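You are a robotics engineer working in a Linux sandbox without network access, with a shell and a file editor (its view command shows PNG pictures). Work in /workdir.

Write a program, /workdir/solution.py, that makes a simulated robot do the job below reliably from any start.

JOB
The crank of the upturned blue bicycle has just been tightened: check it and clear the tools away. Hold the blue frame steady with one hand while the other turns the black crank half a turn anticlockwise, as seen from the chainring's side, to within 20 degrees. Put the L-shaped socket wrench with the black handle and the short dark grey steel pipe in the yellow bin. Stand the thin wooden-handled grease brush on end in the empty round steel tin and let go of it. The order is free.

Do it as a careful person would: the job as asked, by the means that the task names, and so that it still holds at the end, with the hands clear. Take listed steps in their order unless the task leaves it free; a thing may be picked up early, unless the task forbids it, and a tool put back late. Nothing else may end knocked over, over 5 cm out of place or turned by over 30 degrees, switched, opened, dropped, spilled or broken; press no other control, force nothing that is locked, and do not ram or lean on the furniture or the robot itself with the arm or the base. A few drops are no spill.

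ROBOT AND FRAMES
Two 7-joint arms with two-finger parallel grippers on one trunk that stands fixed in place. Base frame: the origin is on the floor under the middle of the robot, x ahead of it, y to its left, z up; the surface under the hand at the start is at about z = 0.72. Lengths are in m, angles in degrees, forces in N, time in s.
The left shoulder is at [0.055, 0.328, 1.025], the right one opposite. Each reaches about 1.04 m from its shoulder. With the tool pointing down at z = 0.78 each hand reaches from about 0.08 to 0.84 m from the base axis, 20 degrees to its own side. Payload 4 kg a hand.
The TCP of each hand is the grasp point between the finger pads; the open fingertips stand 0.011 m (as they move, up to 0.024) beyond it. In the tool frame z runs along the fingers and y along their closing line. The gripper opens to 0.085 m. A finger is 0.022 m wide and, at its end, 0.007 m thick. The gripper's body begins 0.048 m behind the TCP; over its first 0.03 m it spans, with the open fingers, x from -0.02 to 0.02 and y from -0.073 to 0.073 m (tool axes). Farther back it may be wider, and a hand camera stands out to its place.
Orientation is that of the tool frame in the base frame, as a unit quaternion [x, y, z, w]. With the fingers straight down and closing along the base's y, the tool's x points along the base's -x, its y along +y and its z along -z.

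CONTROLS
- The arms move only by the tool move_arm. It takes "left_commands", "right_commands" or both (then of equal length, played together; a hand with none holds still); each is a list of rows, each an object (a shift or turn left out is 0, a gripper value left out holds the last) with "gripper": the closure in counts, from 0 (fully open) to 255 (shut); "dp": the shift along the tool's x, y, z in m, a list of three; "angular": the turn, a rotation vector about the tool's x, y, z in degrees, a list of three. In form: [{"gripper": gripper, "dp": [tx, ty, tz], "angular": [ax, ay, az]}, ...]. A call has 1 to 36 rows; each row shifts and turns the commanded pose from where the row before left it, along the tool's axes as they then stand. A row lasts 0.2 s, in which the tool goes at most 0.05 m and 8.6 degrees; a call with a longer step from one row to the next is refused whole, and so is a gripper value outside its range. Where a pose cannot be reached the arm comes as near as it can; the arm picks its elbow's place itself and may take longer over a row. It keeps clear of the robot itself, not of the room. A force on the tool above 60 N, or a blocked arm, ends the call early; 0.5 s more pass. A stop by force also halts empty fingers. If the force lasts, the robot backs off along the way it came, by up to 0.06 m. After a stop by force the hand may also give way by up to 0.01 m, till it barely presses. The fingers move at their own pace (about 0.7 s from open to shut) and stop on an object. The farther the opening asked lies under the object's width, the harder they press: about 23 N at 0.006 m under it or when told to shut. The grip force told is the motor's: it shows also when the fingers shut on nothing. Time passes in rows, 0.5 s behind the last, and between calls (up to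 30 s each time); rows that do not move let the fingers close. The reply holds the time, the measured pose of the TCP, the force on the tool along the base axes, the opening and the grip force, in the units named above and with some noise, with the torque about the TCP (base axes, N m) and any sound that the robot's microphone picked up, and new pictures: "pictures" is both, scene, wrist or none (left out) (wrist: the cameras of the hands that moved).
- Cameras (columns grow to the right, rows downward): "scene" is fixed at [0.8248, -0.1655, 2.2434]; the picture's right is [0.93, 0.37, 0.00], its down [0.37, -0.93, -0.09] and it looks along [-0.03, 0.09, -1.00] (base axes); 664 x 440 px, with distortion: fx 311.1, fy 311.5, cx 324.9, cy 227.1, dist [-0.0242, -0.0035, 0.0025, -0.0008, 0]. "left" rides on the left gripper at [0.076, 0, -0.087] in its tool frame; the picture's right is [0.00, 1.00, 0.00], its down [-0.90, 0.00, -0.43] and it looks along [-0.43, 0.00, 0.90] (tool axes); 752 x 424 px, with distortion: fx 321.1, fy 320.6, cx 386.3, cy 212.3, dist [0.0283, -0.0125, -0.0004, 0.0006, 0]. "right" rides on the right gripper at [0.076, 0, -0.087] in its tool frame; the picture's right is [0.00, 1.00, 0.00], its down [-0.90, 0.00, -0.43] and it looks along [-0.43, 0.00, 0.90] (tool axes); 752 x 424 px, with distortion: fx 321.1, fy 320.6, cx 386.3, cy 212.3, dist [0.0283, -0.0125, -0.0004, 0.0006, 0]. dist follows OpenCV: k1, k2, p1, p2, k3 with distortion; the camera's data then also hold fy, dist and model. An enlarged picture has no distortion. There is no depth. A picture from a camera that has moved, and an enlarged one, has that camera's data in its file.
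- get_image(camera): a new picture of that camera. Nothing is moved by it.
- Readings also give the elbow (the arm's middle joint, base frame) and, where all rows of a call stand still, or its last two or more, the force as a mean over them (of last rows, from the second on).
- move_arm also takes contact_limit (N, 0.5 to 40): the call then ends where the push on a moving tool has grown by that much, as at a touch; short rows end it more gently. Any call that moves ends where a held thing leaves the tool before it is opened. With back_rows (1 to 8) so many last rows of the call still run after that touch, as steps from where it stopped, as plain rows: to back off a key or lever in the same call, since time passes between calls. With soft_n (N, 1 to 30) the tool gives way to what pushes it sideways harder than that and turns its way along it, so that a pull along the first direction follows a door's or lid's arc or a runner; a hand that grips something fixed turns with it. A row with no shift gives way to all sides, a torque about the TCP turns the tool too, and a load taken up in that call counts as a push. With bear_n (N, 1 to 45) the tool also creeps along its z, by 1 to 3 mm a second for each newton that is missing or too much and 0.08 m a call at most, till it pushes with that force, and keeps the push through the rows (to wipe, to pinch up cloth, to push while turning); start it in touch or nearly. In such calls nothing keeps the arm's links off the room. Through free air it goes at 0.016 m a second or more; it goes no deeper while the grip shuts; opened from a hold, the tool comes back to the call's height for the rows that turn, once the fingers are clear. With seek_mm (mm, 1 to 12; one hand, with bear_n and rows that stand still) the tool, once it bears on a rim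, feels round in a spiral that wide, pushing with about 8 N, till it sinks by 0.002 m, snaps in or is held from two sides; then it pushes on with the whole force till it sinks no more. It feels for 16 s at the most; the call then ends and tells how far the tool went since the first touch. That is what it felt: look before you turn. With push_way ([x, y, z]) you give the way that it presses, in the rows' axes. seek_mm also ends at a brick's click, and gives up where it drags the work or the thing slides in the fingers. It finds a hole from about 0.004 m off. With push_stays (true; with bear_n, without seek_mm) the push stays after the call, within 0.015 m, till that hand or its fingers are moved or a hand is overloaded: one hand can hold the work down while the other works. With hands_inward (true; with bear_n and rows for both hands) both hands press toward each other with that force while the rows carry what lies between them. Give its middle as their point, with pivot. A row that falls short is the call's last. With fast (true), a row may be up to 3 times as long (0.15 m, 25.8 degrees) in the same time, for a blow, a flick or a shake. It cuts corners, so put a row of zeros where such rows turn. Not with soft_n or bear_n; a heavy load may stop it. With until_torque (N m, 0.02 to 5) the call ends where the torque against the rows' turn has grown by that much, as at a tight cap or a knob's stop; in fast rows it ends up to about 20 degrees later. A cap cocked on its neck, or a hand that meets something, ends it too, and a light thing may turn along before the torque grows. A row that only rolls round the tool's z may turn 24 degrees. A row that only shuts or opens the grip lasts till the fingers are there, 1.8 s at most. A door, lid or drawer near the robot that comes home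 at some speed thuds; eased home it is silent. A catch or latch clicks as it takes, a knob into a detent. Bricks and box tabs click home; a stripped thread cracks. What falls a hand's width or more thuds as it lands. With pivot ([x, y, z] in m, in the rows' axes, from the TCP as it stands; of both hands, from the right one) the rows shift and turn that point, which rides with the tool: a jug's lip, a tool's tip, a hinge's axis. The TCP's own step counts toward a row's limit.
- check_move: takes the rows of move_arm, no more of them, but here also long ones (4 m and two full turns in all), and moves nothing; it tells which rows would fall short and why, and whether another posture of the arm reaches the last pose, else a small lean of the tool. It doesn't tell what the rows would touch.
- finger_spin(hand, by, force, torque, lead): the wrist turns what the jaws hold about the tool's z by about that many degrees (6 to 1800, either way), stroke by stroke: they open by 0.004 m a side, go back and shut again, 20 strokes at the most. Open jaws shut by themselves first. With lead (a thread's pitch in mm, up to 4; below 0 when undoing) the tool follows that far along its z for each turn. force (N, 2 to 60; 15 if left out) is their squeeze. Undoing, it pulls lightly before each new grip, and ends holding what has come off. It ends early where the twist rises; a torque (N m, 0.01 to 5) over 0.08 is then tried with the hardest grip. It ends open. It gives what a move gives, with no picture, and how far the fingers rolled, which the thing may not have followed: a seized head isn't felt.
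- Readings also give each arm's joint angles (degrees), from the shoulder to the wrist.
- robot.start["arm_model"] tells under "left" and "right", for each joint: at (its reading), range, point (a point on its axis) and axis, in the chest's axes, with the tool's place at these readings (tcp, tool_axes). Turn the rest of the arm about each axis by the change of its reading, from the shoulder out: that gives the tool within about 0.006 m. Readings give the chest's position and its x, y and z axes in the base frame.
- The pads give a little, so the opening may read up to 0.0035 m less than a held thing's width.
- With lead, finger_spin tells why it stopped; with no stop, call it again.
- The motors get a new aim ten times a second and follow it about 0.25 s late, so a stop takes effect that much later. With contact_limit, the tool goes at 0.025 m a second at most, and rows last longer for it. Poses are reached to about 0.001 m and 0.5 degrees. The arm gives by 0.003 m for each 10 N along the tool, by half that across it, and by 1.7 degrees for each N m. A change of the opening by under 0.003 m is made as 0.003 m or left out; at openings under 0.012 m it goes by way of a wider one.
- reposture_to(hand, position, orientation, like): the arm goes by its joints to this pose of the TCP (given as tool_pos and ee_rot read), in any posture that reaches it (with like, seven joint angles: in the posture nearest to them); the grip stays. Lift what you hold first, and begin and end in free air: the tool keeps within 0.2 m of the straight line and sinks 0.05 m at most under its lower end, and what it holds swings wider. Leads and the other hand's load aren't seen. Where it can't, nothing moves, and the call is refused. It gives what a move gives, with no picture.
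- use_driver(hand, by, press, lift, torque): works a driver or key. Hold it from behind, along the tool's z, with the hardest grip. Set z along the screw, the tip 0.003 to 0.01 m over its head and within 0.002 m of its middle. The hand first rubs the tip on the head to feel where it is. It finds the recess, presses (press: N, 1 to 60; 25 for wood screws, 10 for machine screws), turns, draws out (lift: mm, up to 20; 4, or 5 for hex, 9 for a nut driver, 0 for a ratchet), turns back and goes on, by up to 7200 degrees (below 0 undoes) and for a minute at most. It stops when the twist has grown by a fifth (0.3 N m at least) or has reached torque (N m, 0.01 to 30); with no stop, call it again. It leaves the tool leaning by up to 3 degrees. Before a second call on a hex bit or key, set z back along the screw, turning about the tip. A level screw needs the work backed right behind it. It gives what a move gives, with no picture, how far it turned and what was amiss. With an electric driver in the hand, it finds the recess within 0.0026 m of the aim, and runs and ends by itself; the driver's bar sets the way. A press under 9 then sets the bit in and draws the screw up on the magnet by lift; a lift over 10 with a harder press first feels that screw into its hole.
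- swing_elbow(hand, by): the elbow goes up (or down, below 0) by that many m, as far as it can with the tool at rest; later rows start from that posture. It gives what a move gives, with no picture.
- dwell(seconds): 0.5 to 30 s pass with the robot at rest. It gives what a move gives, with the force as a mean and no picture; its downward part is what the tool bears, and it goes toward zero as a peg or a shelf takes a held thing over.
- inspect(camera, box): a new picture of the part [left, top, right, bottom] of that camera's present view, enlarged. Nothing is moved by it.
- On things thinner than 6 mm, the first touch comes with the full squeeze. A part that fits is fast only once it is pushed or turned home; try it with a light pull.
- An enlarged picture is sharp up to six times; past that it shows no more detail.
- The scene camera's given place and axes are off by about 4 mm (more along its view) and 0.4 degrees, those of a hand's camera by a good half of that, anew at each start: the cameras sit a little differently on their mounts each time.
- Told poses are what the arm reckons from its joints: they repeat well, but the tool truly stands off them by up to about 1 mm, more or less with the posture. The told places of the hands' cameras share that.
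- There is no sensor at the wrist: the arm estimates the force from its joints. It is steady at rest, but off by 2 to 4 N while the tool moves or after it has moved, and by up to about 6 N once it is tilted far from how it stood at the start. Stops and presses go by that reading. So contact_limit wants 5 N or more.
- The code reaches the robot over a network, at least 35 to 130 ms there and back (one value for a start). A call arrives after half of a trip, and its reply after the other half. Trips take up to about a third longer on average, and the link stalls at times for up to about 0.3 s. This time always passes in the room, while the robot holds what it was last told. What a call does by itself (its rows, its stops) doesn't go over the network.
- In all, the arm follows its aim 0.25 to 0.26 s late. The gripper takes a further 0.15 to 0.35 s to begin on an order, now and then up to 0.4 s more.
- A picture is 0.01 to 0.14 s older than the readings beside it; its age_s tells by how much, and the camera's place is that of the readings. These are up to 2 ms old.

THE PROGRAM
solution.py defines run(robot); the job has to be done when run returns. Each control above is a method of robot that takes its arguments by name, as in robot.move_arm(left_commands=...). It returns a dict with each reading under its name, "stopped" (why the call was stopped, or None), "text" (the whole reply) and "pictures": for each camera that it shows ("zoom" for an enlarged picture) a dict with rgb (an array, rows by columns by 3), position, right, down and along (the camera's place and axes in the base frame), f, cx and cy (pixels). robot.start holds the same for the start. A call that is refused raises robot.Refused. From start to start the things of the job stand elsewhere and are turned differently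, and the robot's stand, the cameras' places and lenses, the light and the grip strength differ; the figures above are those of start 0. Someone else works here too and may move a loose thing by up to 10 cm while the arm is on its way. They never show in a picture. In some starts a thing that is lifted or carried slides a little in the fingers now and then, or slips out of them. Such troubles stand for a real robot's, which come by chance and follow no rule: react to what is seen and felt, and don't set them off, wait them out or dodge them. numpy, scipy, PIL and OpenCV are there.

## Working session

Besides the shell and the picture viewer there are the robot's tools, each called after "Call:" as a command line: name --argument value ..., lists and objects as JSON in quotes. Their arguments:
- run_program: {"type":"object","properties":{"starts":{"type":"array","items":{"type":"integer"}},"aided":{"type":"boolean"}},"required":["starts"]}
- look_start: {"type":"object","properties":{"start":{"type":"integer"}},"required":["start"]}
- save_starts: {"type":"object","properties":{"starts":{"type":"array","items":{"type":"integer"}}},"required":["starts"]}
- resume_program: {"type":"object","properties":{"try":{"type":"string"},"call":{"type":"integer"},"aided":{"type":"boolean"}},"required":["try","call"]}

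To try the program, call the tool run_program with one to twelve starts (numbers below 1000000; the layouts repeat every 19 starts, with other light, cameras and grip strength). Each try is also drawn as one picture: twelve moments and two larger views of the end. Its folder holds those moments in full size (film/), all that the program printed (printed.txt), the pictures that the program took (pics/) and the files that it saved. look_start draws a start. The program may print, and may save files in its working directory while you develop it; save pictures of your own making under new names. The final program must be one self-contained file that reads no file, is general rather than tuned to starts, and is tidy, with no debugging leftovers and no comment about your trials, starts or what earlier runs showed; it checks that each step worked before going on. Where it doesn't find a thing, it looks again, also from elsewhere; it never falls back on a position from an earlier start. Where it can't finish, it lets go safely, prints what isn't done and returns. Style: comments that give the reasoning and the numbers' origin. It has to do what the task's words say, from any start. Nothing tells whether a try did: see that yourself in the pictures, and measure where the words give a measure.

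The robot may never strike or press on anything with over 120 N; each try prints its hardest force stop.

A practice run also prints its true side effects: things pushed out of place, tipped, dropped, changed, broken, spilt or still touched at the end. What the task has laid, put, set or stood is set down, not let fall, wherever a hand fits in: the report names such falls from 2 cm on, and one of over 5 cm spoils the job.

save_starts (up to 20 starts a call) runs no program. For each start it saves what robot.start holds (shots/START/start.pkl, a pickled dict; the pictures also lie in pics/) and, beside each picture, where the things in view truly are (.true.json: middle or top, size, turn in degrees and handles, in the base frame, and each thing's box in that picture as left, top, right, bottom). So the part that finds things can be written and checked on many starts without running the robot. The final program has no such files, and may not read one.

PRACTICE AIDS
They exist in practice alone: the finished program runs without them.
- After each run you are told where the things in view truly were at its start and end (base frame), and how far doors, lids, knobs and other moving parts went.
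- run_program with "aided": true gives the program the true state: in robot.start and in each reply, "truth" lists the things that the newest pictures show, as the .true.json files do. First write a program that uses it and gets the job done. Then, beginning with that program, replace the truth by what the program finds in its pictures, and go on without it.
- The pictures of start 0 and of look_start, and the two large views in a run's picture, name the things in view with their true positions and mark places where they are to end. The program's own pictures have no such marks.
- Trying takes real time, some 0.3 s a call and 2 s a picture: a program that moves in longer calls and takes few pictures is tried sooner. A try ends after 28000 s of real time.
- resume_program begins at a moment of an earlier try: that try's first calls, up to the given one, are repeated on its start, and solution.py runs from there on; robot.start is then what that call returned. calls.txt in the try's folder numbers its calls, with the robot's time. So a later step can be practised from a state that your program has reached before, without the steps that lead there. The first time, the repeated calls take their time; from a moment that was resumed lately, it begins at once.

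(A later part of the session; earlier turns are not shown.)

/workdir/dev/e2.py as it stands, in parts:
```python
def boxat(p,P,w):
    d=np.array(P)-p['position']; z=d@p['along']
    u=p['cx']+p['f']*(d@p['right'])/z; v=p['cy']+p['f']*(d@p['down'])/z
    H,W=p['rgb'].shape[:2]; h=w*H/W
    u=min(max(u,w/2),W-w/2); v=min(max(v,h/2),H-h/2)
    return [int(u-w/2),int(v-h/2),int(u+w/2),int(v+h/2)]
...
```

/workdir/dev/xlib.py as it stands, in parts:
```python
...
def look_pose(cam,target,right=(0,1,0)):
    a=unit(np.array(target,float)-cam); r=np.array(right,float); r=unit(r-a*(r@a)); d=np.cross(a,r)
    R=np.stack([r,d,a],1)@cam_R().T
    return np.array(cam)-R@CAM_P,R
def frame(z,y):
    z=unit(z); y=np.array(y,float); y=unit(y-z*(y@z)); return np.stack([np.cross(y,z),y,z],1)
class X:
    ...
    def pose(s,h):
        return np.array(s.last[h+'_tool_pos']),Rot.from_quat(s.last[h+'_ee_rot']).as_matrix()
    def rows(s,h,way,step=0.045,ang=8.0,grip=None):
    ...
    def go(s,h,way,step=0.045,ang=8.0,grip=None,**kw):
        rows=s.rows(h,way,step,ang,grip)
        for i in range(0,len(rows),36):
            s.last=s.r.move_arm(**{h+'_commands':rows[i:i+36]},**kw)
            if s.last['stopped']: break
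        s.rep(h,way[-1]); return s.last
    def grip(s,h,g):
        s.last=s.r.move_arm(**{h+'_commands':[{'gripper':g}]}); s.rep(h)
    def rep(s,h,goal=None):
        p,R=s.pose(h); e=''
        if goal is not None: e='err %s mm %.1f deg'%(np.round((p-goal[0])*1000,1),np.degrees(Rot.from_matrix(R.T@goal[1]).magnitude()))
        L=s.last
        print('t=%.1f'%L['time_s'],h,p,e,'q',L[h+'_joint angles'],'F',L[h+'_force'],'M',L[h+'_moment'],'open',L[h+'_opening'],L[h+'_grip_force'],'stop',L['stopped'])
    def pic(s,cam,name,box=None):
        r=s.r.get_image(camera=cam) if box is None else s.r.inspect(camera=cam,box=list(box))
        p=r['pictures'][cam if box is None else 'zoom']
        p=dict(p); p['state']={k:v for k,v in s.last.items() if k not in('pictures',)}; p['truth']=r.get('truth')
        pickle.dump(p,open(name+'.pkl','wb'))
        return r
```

```bash
cd /workdir; cat > dev/dv.py <<'E'
import pickle,numpy as np,cv2,sys
from scipy.spatial.transform import Rotation as Rot
def L(run,n): 
    import glob
    return pickle.load(open(glob.glob(f'/workdir/runs/{run:03d}_*/{n}.pkl')[0],'rb'))
def proj(p,P):
    P=np.asarray(P,float); d=P-p['position']; z=d@p['along']; x=d@p['right']/z; y=d@p['down']/z
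    if 'dist' in p:
        k1,k2,p1,p2,k3=p['dist']; r2=x*x+y*y; g=1+k1*r2+k2*r2*r2
        x,y=x*g+2*p1*x*y+p2*(r2+2*x*x),y*g+p1*(r2+2*y*y)+2*p2*x*y
    return np.stack([p['cx']+p['f']*x,p['cy']+p.get('fy',p['f'])*y],-1)
def ray(p,uv):
    uv=np.asarray(uv,float)
    if 'dist' in p:
        K=np.array([[p['f'],0,p['cx']],[0,p['fy'],p['cy']],[0,0,1]])
        x,y=cv2.undistortPoints(uv.reshape(1,1,2),K,np.array(p['dist'])).ravel()
    else: x=(uv[0]-p['cx'])/p['f']; y=(uv[1]-p['cy'])/p['f']
    d=p['along']+x*p['right']+y*p['down']; return d/np.linalg.norm(d)
def tri(obs):
    A=np.zeros((3,3));b=np.zeros(3)
    for p,uv in obs:
        d=ray(p,uv);M=np.eye(3)-np.outer(d,d);A+=M;b+=M@p['position']
    P=np.linalg.solve(A,b)
    return P,[np.round(proj(p,P)-uv,1) for p,uv in obs]
def ortho(p,O,U,V,ur,vr,res,grid=0.01):
    """picture of the plane O+u U+v V, u rightwards, v upwards, with a grid"""
    O,U,V=map(lambda a:np.array(a,float),(O,U,V))
    us=np.arange(ur[0],ur[1],res); vs=np.arange(vr[1],vr[0],-res)
    P=O+us[None,:,None]*U+vs[:,None,None]*V
    m=proj(p,P).astype(np.float32)
    im=cv2.remap(p['rgb'],m[...,0],m[...,1],cv2.INTER_CUBIC)
    if grid:
        ov=im.copy()
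        for k in range(int(np.ceil(ur[0]/grid)),int(ur[1]/grid)+1):
            c=int(round((k*grid-ur[0])/res)); cv2.line(ov,(c,0),(c,len(vs)),(0,255,0) if k%5==0 else (0,255,255),1)
            if k%5==0: cv2.putText(im,'%d'%round(k*grid*1000),(c+2,12),0,0.4,(255,0,255),1); cv2.putText(ov,'%d'%round(k*grid*1000),(c+2,12),0,0.4,(255,0,255),1)
        for k in range(int(np.ceil(vr[0]/grid)),int(vr[1]/grid)+1):
            c=int(round((vr[1]-k*grid)/res)); cv2.line(ov,(0,c),(len(us),c),(0,255,0) if k%5==0 else (0,255,255),1)
            if k%5==0: cv2.putText(im,'%d'%round(k*grid*1000),(2,c-2),0,0.4,(255,0,255),1); cv2.putText(ov,'%d'%round(k*grid*1000),(2,c-2),0,0.4,(255,0,255),1)
        im=cv2.addWeighted(im,0.75,ov,0.25,0)
    return im
def save(ims,cols=2,name='m'):
    w=max(i.shape[1] for i in ims);h=max(i.shape[0] for i in ims)
    W=np.zeros((h*((len(ims)+cols-1)//cols),w*cols,3),np.uint8)
    for k,i in enumerate(ims):
        if i.ndim==2: i=np.dstack([i]*3)
        W[h*(k//cols):h*(k//cols)+i.shape[0],w*(k%cols):w*(k%cols)+i.shape[1]]=i
    cv2.imwrite(f'/workdir/v/{name}.png',W[...,::-1])
def tool(p,h):
    s=p['state']; return np.array(s[h+'_tool_pos']),Rot.from_quat(s[h+'_ee_rot']).as_matrix()
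E
cd dev; python3 -c "
from dv import *
ims=[]
for n,ax in (('h1z0',0),('h2z0',1),('h3z0',1)):
    p=L(3,n); P,R=tool(p,'right')
    g=dict(p); g['rgb']=(255*(p['rgb']/255.)**0.6).astype(np.uint8)
    ims.append(ortho(g,P,R[:,ax],-R[:,2],(-0.09,0.13),(-0.04,0.26),0.0005))
save(ims,3)
save([L(3,n)['rgb'] for n in ('s_crank','c1z0','c2z0','c3z0')],2,'m2')
"
```

```text
(no output)
```

View /workdir/v/m.png

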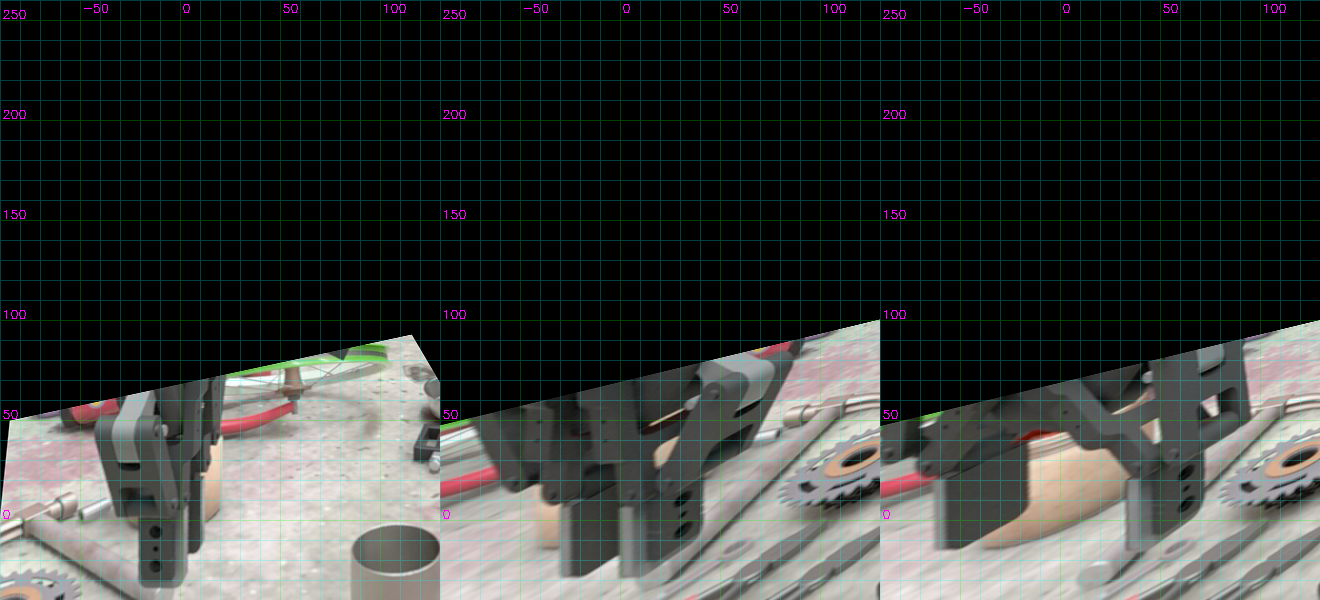

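View /workdir/v/m2.png

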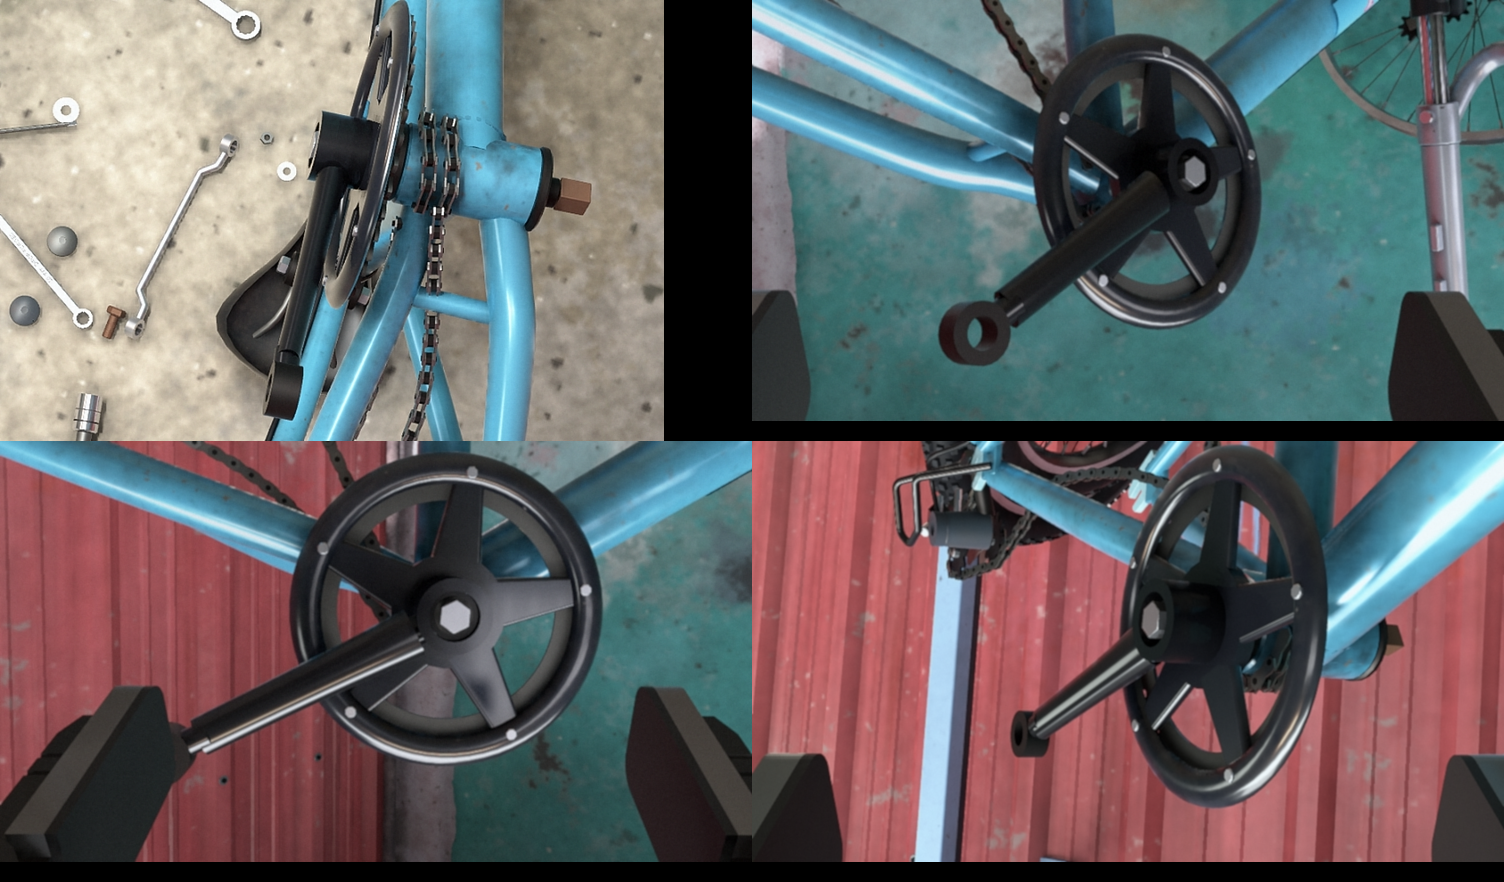

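```bash
cd /workdir/dev; python3 -c "
from dv import *
np.set_printoptions(precision=4,suppress=True)
c1,c2,c3,s=[L(3,n) for n in ('c1z0','c2z0','c3z0','s_crank')]; a=L(2,'a1z')
piv=np.array([0.96,0.08,1.283]); ax=np.array([-np.cos(np.radians(10)),-np.sin(np.radians(10)),0]); rear=np.cross([0,0,1],ax); print(rear)
pts={'b1':[(414,51),(472,31),(465,26),(435,135)],'b2':[(311,118),(322,108),(385,121),(329,184)],'b3':[(499,155),(585,151),(544,152),(505,217)],'b4':[(470,287),(511,294),(476,336),(451,314)],'b5':[(350,280),(350,272),(383,286),(343,298)],'c':[(441,172),(455,177),(398,182),(422,237)],'eye':[(226,335),None,(270,294),(218,329)]}
B=[]
for k,v in pts.items():
    P,e=tri([(c,u) for c,u in zip((c1,c2,c3,a),v) if u]); d=P-piv
    print(k,P,'out %.4f r %.4f ang %.1f'%(d@ax,np.hypot(d@rear,d[2]),np.degrees(np.arctan2(d[2],d@rear))),e)
    if k[0]=='b':B.append(P)
B=np.array(B);print(B.mean(0),np.linalg.svd(B-B.mean(0))[2][2])
r=rear*np.cos(np.radians(26))+np.array([0,0,1])*np.sin(np.radians(26))
t=np.cross(ax,r)
i1=ortho(s,piv,r,ax,(-0.11,0.19),(-0.08,0.11),0.0004)
i2=ortho(a,piv+0.08*ax,r,t,(-0.11,0.19),(-0.1,0.1),0.0004)
p=L(3,'c4')
i3=ortho(p,piv,rear,[0,0,1],(-0.7,0.45),(-0.57,0.15),0.00153,0.02)
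p=L(2,'a1')
i4=ortho(p,piv,rear,[0,0,1],(-0.7,0.45),(-0.57,0.15),0.00153,0.02)
save([i1,i2,i3,i4])
ims=[]
def dirs(y): y=np.radians(y); return [np.cos(y),np.sin(y),0],[-np.sin(y),np.cos(y),0]
ims.append(ortho(L(3,'t1z0'),[0.753,-0.122,0.73],*dirs(-168),(-0.15,0.15),(-0.07,0.11),0.0004))
ims.append(ortho(L(3,'s_tools'),[0.753,-0.122,0.73],*dirs(-168),(-0.15,0.15),(-0.07,0.11),0.0004))
ims.append(ortho(L(3,'r1z0'),[0.515,-0.037,0.727],*dirs(100),(-0.1,0.1),(-0.03,0.03),0.00027))
ims.append(L(3,'n1z0')['rgb'])
ims.append(L(3,'b1z0')['rgb']);ims.append(L(3,'b2z0')['rgb'])
save(ims,2,'m2')
"
```

```text
[ 0.1736 -0.9848  0.    ]
b1 [0.9038 0.0799 1.2111] out 0.0554 r 0.0725 ang -97.6 [array([-0.4,  1.2]), array([-0. ,  3.3]), array([-0.3, -6.7]), array([-0.5,  0.8])]
b2 [0.9187 0.0066 1.2501] out 0.0535 r 0.0730 ang -26.8 [array([-1.6,  0.3]), array([1.4, 2. ]), array([-0.5, -4.2]), array([-0.1,  1.5])]
b3 [0.8938 0.1393 1.2707] out 0.0549 r 0.0710 ang -170.0 [array([-1.,  1.]), array([0. , 1.3]), array([ 0.2, -6.7]), array([0.3, 1.8])]
b4 [0.8998 0.1026 1.3464] out 0.0554 r 0.0713 ang 117.3 [array([-0.5,  1.6]), array([0.9, 2.7]), array([ 1.4, -8. ]), array([0.2, 1.5])]
b5 [0.9146 0.02   1.3341] out 0.0552 r 0.0723 ang 44.9 [array([-0.2,  1.7]), array([0.4, 2.6]), array([ 1.5, -7.1]), array([-0.1,  2. ])]
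c [0.8832 0.0652 1.2829] out 0.0782 r 0.0012 ang -6.0 [array([0.4, 1.2]), array([-0.5,  2.9]), array([ 1.7, -8. ]), array([-0.4,  2.2])]
eye [ 0.9038 -0.0704  1.3488] out 0.0815 r 0.1532 ang 25.4 [array([-0.1,  0.9]), array([ 1.9, -5.2]), array([-0.1,  4.3])]
[0.9061 0.0697 1.2825] [0.9834 0.1813 0.0043]
```

View /workdir/v/m.png

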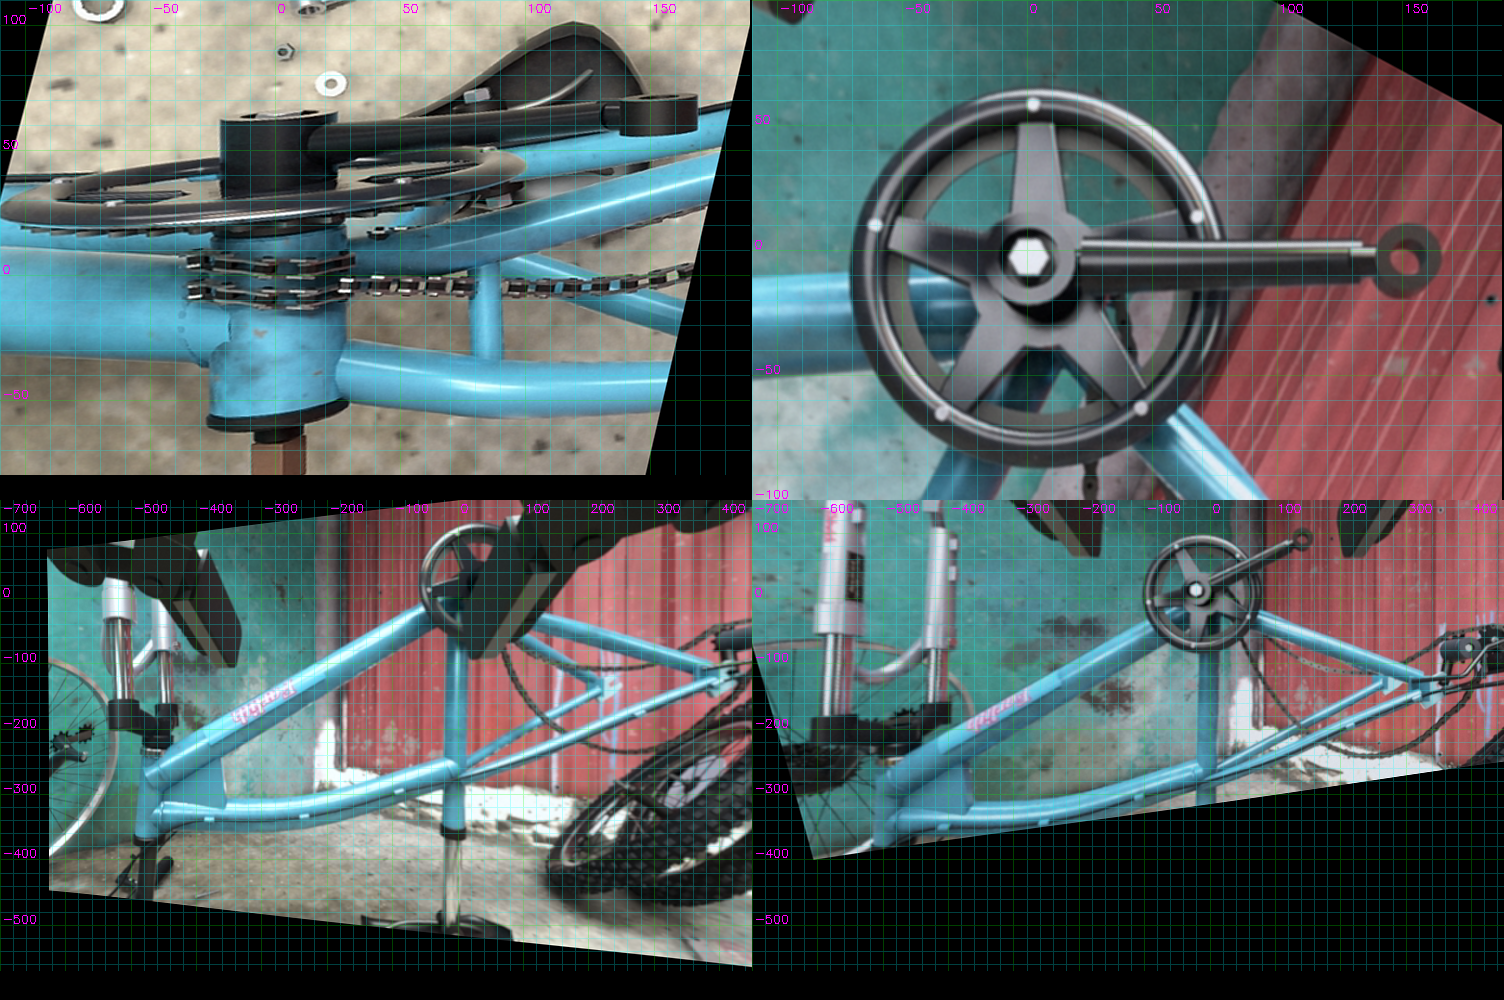

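View /workdir/v/m2.png

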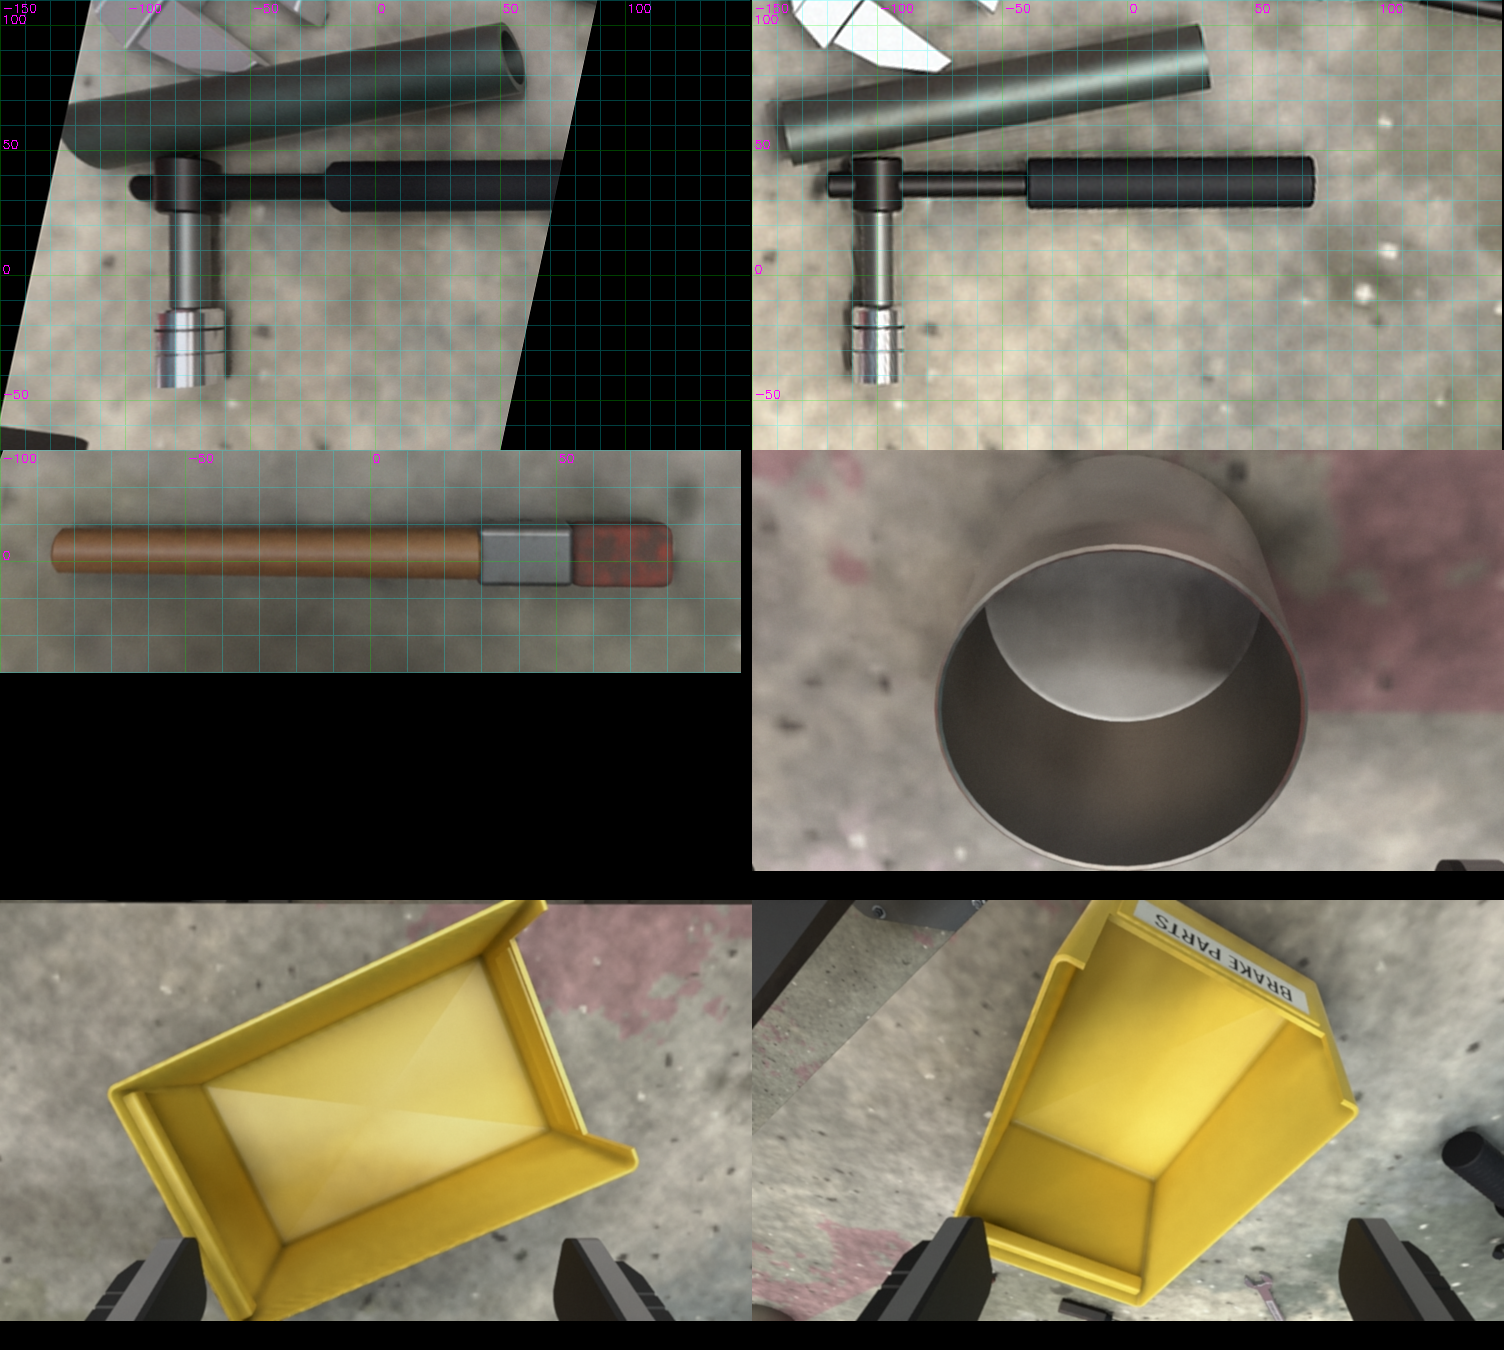

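```bash
cd /workdir; cat > dev/kin.py <<'E'
class Kin:
    def __init__(s,robot_start,h):
        m=robot_start['arm_model'][h]
        C=np.array(robot_start['chest axes']).T; c=np.array(robot_start['chest position'])
        s.q0=np.radians(m['at']); s.lo,s.hi=np.radians(m['range']).T
        s.pt=np.array(m['point'])@C.T+c; a=np.array(m['axis'])@C.T; s.ax=a/np.linalg.norm(a,axis=1,keepdims=True)
        s.tcp=C@m['tcp']+c; s.R=Rot.from_matrix(C@np.array(m['tool_axes']).T).as_matrix()
        s.K=np.array([np.cross(np.eye(3),w) for w in s.ax]); s.K2=s.K@s.K
    def fk(s,q):
        q=np.atleast_2d(q); n=len(q); R=np.tile(np.eye(3),(n,1,1)); t=np.zeros((n,3)); P=np.empty((n,7,3)); A=np.empty((n,7,3))
        for j in range(7):
            P[:,j]=R@s.pt[j]+t; A[:,j]=R@s.ax[j]
            d=(q[:,j]-s.q0[j])[:,None,None]
            R=R@(np.eye(3)+np.sin(d)*s.K[j]+(1-np.cos(d))*s.K2[j]); t=P[:,j]-R@s.pt[j]
        return R@s.tcp+t,R@s.R,P,A
    def ik(s,p,R,q,it=40,margin=0.15):
        q=np.atleast_2d(q).copy()
        for i in range(it):
            x,Q,P,A=s.fk(q)
            e=np.hstack([p-x,0.3*Rot.from_matrix(R@Q.transpose(0,2,1)).as_rotvec()])
            J=np.concatenate([np.cross(A,x[:,None]-P),0.3*A],2).transpose(0,2,1)
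            dq=(J.transpose(0,2,1)@np.linalg.solve(J@J.transpose(0,2,1)+1e-4*np.eye(6),e[...,None]))[...,0]
            dq*=np.minimum(1,0.4/np.maximum(np.abs(dq).max(1,keepdims=True),1e-9))
            q=np.clip(q+dq,s.lo+margin,s.hi-margin)
        return q,np.linalg.norm(e,axis=1)
E
cat > dev/e3.py <<'E'
def boxat(p,P,w):
    d=np.array(P)-p['position']; z=d@p['along']
    u=p['cx']+p['f']*(d@p['right'])/z; v=p['cy']+p['f']*(d@p['down'])/z
    H,W=p['rgb'].shape[:2]; h=w*H/W
    u=min(max(u,w/2),W-w/2); v=min(max(v,h/2),H-h/2)
    return [int(u-w/2),int(v-h/2),int(u+w/2),int(v+h/2)]
def run(robot):
    x=X(robot); K={h:Kin(robot.start,h) for h in('left','right')}
    rng=np.random.default_rng(0)
    def rep(h,p,R):
        k=K[h]; q,e=k.ik(np.array(p),R,rng.uniform(k.lo,k.hi,(200,7)))
        _,_,P,_=k.fk(q); mid=(k.lo+k.hi)/2
        c=(((q-mid)/(k.hi-mid))**4).sum(1)-5*P[:,3,2]+1000*(e>1e-3)
        b=np.degrees(q[c.argmin()]); print('like',b.round())
        x.last=robot.reposture_to(hand=h,position=list(map(float,p)),orientation=Rot.from_matrix(R).as_quat().tolist(),like=b.tolist())
        x.rep(h,(p,R)); print('  fk err',(k.fk(np.radians(x.last[h+'_joint angles']))[0]-x.pose(h)[0]).round(4))
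    r=robot.check_move(right_commands=[{'dp':[-0.2,0,0.1]},{'dp':[-0.6,0,0]},{'dp':[0.6,0,0]},{'angular':[0,0,90]},{'angular':[0,0,-170]}]); print(r)
    r=robot.check_move(right_commands=[{'dp':[-0.2,0,0.1]}]); print(r)
    rep('right',[0.45,-0.15,1.0],frame([0,0,-1],[0,-1,0])); print(x.last['text'])
    x.grip('right',190)
    rep('left',*look_pose([0.45,0.33,1.10],[0.45,-0.15,1.10],(1,0,0)))
    def pp(n):
        r=x.pic('left',n); x.pic('left',n+'z0',boxat(r['pictures']['left'],[0.45,-0.15,1.10],420))
    pp('h1')
    x.go('right',[([0.45,-0.15,1.0],frame([0,0,-1],[1,0,0]))]); pp('h2')
    x.grip('right',150); pp('h3')
    x.grip('right',0); pp('h4')
    for i in range(4):
        x.last=robot.move_arm(right_commands=[{'dp':[0,0,0]}]); x.rep('right')
    for i in range(4):
        x.last=robot.move_arm(right_commands=[{'dp':[0,0,0.0005]}]); x.rep('right')
    for i in range(3):
        x.go('right',[([0.5,-0.25,1.0],frame([0,0,-1],[0,-1,0]))])
    for g in (100,150,170,200,230,255,0): x.grip('right',g)
E
cat dev/xlib.py dev/kin.py dev/e3.py > solution.py
```

```text
(no output)
```

Call:
run_program --starts '[0]' --aided true

```text
start 0: the program ran to its end; ended at 39 s after 34 calls; force stops 0; side effects: none; picture: runs/004_start0/film.png
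truly, at the start (base frame, m): bicycle frame middle [0.969, 0.11, 1.018], turned -90.0 degrees; crank middle [0.914, 0.061, 1.289], turned to -0.5 degrees (shut 0.0, open 360.0); socket wrench middle [0.753, -0.122, 0.73], turned -168.0 degrees; spares bin middle [0.363, 0.399, 0.782], turned -156.0 degrees; steel pipe middle [0.797, -0.184, 0.732], turned -157.0 degrees; grease brush middle [0.515, -0.037, 0.727], turned 100.0 degrees; open tin middle [0.406, -0.388, 0.757], turned 108.0 degrees
truly, at the end (base frame, m): bicycle frame middle [0.969, 0.11, 1.018], turned -90.0 degrees; crank middle [0.914, 0.061, 1.289], turned to -0.5 degrees (shut 0.0, open 360.0); socket wrench middle [0.753, -0.122, 0.73], turned -168.0 degrees; spares bin middle [0.363, 0.399, 0.782], turned -156.0 degrees; steel pipe middle [0.797, -0.184, 0.732], turned -157.0 degrees; grease brush middle [0.515, -0.037, 0.727], turned 100.0 degrees; open tin middle [0.406, -0.388, 0.757], turned 108.0 degrees; pliers handle middle [0.627, -0.264, 0.725], turned to 0.0 degrees (shut 0.0, open 28.0); black pliers middle [0.625, -0.275, 0.725], turned 10.0 degrees; pliers handle middle [0.618, -0.32, 0.726], turned to 0.0 degrees (shut 0.0, open 28.0); red pliers middle [0.623, -0.342, 0.726], turned 2.0 degrees; 13 mm spanner middle [0.591, -0.39, 0.723], turned -177.0 degrees; freewheel middle [0.748, -0.359, 0.739], turned -80.0 degrees; claw hammer middle [0.74, -0.47, 0.732], turned -35.0 degrees; sliding jaw middle [0.843, -0.196, 0.728], slid to 0.024 (shut 0.0, open 0.03); jar lid middle [0.844, -0.31, 0.729], turned -90.0 degrees
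truly, parts that move: crank turns from 0 (shut) to 360 (open) degrees: -0.5 at the start, -0.5 to -0.5 on the way, -0.5 at the end; pliers handle turns from 0 (shut) to 28 (open) degrees: 0 at the start, 0 to 0 on the way, 0 at the end; pliers handle turns from 0 (shut) to 28 (open) degrees: 0 at the start, 0 to 0 on the way, 0 at the end; sliding jaw slides from 0 (shut) to 30 (open) mm: 24 at the start, 24 to 24 on the way, 24 at the end
stop None
t=22.4 right [ 0.45   -0.1505  1.0002]  q [12.2, 20.2, -17.2, 91.6, 6.3, 69.4, 59.6] F [-0.3, 0.7, -0.3] M [0.13, 0.06, 0.03] open 0.0853 0.1 stop None
t=23.2 right [ 0.45   -0.1505  1.0002]  q [12.2, 20.2, -17.2, 91.6, 6.3, 69.4, 59.6] F [-0.4, 0.9, -0.1] M [0.09, 0.06, 0.03] open 0.0853 0.0 stop None
t=23.9 right [ 0.45   -0.1505  1.0002]  q [12.2, 20.2, -17.2, 91.6, 6.3, 69.4, 59.6] F [-0.3, 0.7, -0.1] M [0.13, 0.07, 0.03] open 0.0853 0.0 stop None
t=24.6 right [ 0.4501 -0.1503  0.999 ]  q [12.2, 20.2, -17.2, 91.7, 6.3, 69.3, 59.5] F [-0.2, 0.9, 0.1] M [0.05, 0.06, 0.07] open 0.0853 0.1 stop None
t=25.4 right [ 0.4501 -0.1503  0.9991]  q [12.2, 20.2, -17.2, 91.7, 6.3, 69.3, 59.5] F [-0.3, 0.9, 0.1] M [0.06, 0.07, 0.06] open 0.0853 0.0 stop None
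t=26.1 right [ 0.4499 -0.1507  0.9981]  q [12.2, 20.3, -17.2, 91.8, 6.3, 69.1, 59.5] F [-0.1, 1.0, 0.5] M [0.05, 0.1, 0.13] open 0.0853 0.1 stop None
t=29.1 right [ 0.4996 -0.2495  1.0007] err [-0.4  0.5  0.7] mm 0.3 deg q [12.6, 20.9, 3.5, 89.1, -1.4, 69.9, -9.1] F [0.1, 1.4, 0.6] M [-0.26, 0.28, 0.04] open 0.0853 0.0 stop None
t=29.8 right [ 0.501  -0.2501  0.9996] err [ 1.  -0.1 -0.4] mm 0.1 deg q [12.5, 21.1, 3.4, 89.0, -1.3, 69.8, -8.9] F [0.1, 1.0, 0.8] M [-0.13, 0.25, 0.1] open 0.0853 0.0 stop None
t=30.6 right [ 0.4995 -0.2491  0.9995] err [-0.5  0.9 -0.5] mm 0.2 deg q [12.6, 20.9, 3.4, 89.3, -1.3, 69.7, -9.0] F [0.8, 0.4, 0.8] M [-0.06, 0.29, 0.09] open 0.0853 0.1 stop None
t=31.9 right [ 0.4996 -0.2493  1.    ]  q [12.7, 21.1, 3.4, 88.9, -1.3, 70.1, -9.0] F [0.3, 0.2, 0.6] M [0.01, 0.16, 0.12] open 0.052 0.1 stop None
t=33.0 right [ 0.4996 -0.2492  1.0002]  q [12.7, 21.1, 3.4, 88.9, -1.3, 70.1, -9.0] F [0.1, 0.0, 0.6] M [0.03, 0.12, 0.13] open 0.0351 0.1 stop None
t=34.0 right [ 0.4996 -0.2492  1.0001]  q [12.7, 21.1, 3.4, 88.9, -1.3, 70.1, -9.0] F [0.3, 0.1, 0.7] M [0.02, 0.16, 0.12] open 0.0281 0.2 stop None
t=35.1 right [ 0.4996 -0.2492  1.0001]  q [12.7, 21.1, 3.4, 88.9, -1.3, 70.1, -9.0] F [0.3, 0.0, 0.7] M [0.03, 0.15, 0.12] open 0.0179 0.1 stop None
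t=36.3 right [ 0.4996 -0.2492  1.0001]  q [12.7, 21.1, 3.4, 88.9, -1.3, 70.1, -9.0] F [0.2, 0.2, 0.7] M [0.01, 0.15, 0.13] open 0.0083 0.1 stop None
t=37.4 right [ 0.4996 -0.2492  1.0001]  q [12.7, 21.1, 3.4, 88.9, -1.3, 70.1, -9.0] F [0.2, 0.0, 0.7] M [0.04, 0.14, 0.12] open 0.0 17.8 stop None
t=39.1 right [ 0.4996 -0.2492  1.0001]  q [12.7, 21.1, 3.4, 88.9, -1.3, 70.1, -9.0] F [0.1, 0.0, 1.0] M [0.03, 0.13, 0.13] open 0.0848 0.0 stop None
```

```bash
cd /workdir; head -c 3800 runs/004_start0/printed.txt | grep -v '^left_\|^chest'; cd dev;  python3 -c "
from dv import *
ims=[]
for n,ax in (('h1z0',0),('h2z0',1),('h3z0',1)):
    p=L(4,n); P,R=tool(p,'right')
    g=dict(p); g['rgb']=(255*(p['rgb']/255.)**0.6).astype(np.uint8)
    ims.append(ortho(g,P,R[:,ax],-R[:,2],(-0.08,0.13) if ax==0 else (-0.1,0.1),(-0.04,0.24),0.0004))
save(ims,3)
"
```

```text
{'stopped': None, 'text': 'right hand would fall short: row 2, 3, 4, 5 (row 2: joint 1 at its end (1 is at the shoulder); short by 0.455 m and 0.0 degrees; another posture of the arm reaches the last pose)', 'right hand would fall short': 'row 2, 3, 4, 5 (row 2: joint 1 at its end (1 is at the shoulder); short by 0.455 m and 0.0 degrees; another posture of the arm reaches the last pose)', 'truth': [{'name': 'bicycle frame', 'centre': [0.969, 0.11, 1.018], 'size': [0.9, 0.258, 0.596], 'yaw': -90.0, 'tilt': 0, 'foot_top_z': [0.72, 1.316]}, {'name': 'crank', 'centre': [0.914, 0.061, 1.289], 'handles': [[0.901, -0.022, 1.327]], 'moves': 'turns', 'axis': [-0.98, -0.17, 0.0], 'pivot': [0.96, 0.08, 1.283], 'now': -0.5, 'shut_open': [0.0, 360.0]}, {'name': 'socket wrench', 'centre': [0.753, -0.122, 0.73], 'size': [0.195, 0.021, 0.09], 'yaw': -168.0, 'tilt': 90, 'foot_top_z': [0.72, 0.741]}, {'name': 'spares bin', 'centre': [0.363,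 0.399, 0.782], 'size': [0.15, 0.235, 0.125], 'yaw': -156.0, 'tilt': 0, 'foot_top_z': [0.72, 0.845], 'handles': [[0.316, 0.503, 0.785]]}, {'name': 'steel pipe', 'centre': [0.797, -0.184, 0.732], 'size': [0.17, 0.025, 0.025], 'yaw': -157.0, 'tilt': 0, 'foot_top_z': [0.72, 0.745]}, {'name': 'grease brush', 'centre': [0.515, -0.037, 0.727], 'size': [0.167, 0.017, 0.014], 'yaw': 100.0, 'tilt': 0, 'foot_top_z': [0.719, 0.734]}, {'name': 'open tin', 'centre': [0.406, -0.388, 0.757], 'size': [0.084, 0.084, 0.075], 'yaw': 108.0, 'tilt': 0, 'foot_top_z': [0.72, 0.795]}], 'pictures': {}}
{'stopped': None, 'text': 'every row is in reach', 'every row is in reach': '', 'truth': [{'name': 'bicycle frame', 'centre': [0.969, 0.11, 1.018], 'size': [0.9, 0.258, 0.596], 'yaw': -90.0, 'tilt': 0, 'foot_top_z': [0.72, 1.316]}, {'name': 'crank', 'centre': [0.914, 0.061, 1.289], 'handles': [[0.901, -0.022, 1.327]], 'moves': 'turns', 'axis': [-0.98, -0.17, 0.0], 'pivot': [0.96, 0.08, 1.283], 'now': -0.5, 'shut_open': [0.0, 360.0]}, {'name': 'socket wrench', 'centre': [0.753, -0.122, 0.73], 'size': [0.195, 0.021, 0.09], 'yaw': -168.0, 'tilt': 90, 'foot_top_z': [0.72, 0.741]}, {'name': 'spares bin', 'centre': [0.363, 0.399, 0.782], 'size': [0.15, 0.235, 0.125], 'yaw': -156.0, 'tilt': 0, 'foot_top_z': [0.72, 0.845], 'handles': [[0.316, 0.503, 0.785]]}, {'name': 'steel pipe', 'centre': [0.797, -0.184, 0.732], 'size': [0.17, 0.025, 0.025], 'yaw': -157.0, 'tilt': 0, 'foot_top_z': [0.72, 0.745]}, {'name': 'grease brush', 'centre': [0.515, -0.037, 0.727], 'size': [0.167, 0.017, 0.014], 'yaw': 100.0, 'tilt': 0, 'foot_top_z': [0.719, 0.734]}, {'name': 'open tin', 'centre': [0.406, -0.388, 0.757], 'size': [0.084, 0.084, 0.075], 'yaw': 108.0, 'tilt': 0, 'foot_top_z': [0.72, 0.795]}], 'pictures': {}}
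like [ 26.  19.   2.  92.  -1.  69. -24.]
t=7.0 right [ 0.4496 -0.1505  0.9997] err [-0.4 -0.5 -0.3] mm 0.0 deg q [25.2, 18.8, 0.8, 92.4, -0.3, 68.7, -24.3] F [-0.4, -0.6, 0.7] M [0.35, 0.02, 0.01] open 0.0853 0.0 stop None
  fk err [[0.0002 0.0009 0.0002]]
time_s: 7.0
right_tool_pos: [0.4496, -0.1505, 0.9997]
right_ee_rot: [1.0, 0.0, 0.0, 0.0]
right_force: [-0.4, -0.6, 0.7]
right_moment: [0.35, 0.02, 0.01]
right_opening: 0.0853
right_grip_force: 0.0
right_joint angles: [25.2, 18.8, 0.8, 92.4, -0.3, 68.7, -24.3]
right_elbow: [0.1849, -0.2771, 1.4231]
t=8.6 right [ 0.4501 -0.1503  1.0001]  q [25.1, 18.8, 0.8, 92.4, -0.3, 68.7, -24.3] F [-0.4, -0.1, 0.0] M [0.23, 0.06, 0.0] op
```

View /workdir/v/m.png

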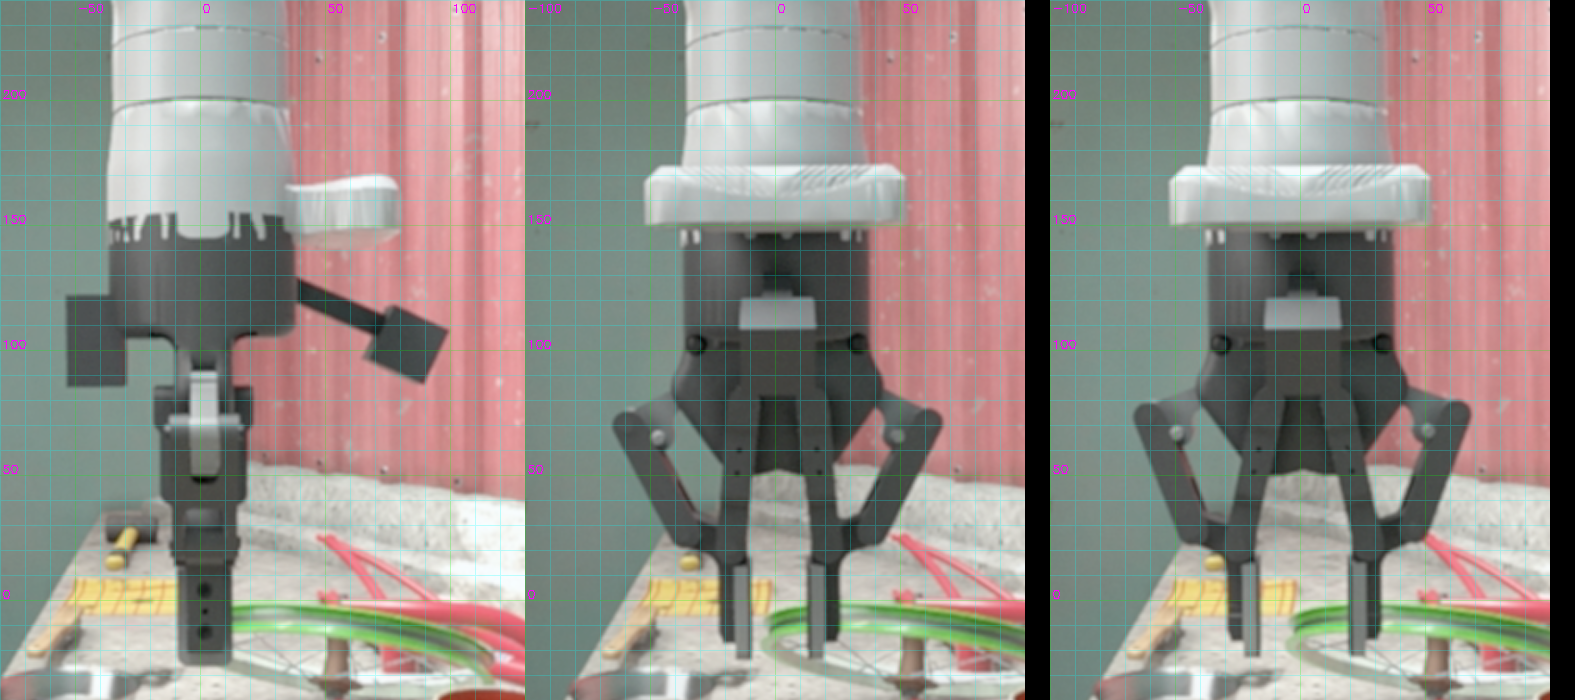

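```bash
cd /workdir/dev; python3 -c "
from dv import *
y=np.radians(114); f=np.array([np.cos(y),np.sin(y),0]); l=np.array([-f[1],f[0],0])
ims=[ortho(L(3,'b1'),[0.363,0.399,z],f,l,(-0.14,0.14),(-0.09,0.09),0.0004) for z in (0.723,0.845)]
ims.append(ortho(L(3,'b1'),[0.363,0.399,0.785],f,l,(-0.14,0.14),(-0.09,0.09),0.0004))
ims.append(ortho(L(3,'b2'),np.array([0.363,0.399,0.72])-0.072*l,f,[0,0,1],(-0.14,0.14),(-0.02,0.16),0.0004))
save(ims,2)
ims=[]
for s in range(0,8):
    d=pickle.load(open(f'../shots/{s}/start.pkl','rb'))
    r=d['pictures']['right']['rgb']; ims.append(np.hstack([r[235:345,185:305],r[235:345,470:590]]))
ims=[cv2.resize((255*(i/255.)**0.7).astype(np.uint8),None,fx=1.5,fy=1.5,interpolation=cv2.INTER_CUBIC) for i in ims]
save(ims,4,'m2')
"
```

```text
(no output)
```

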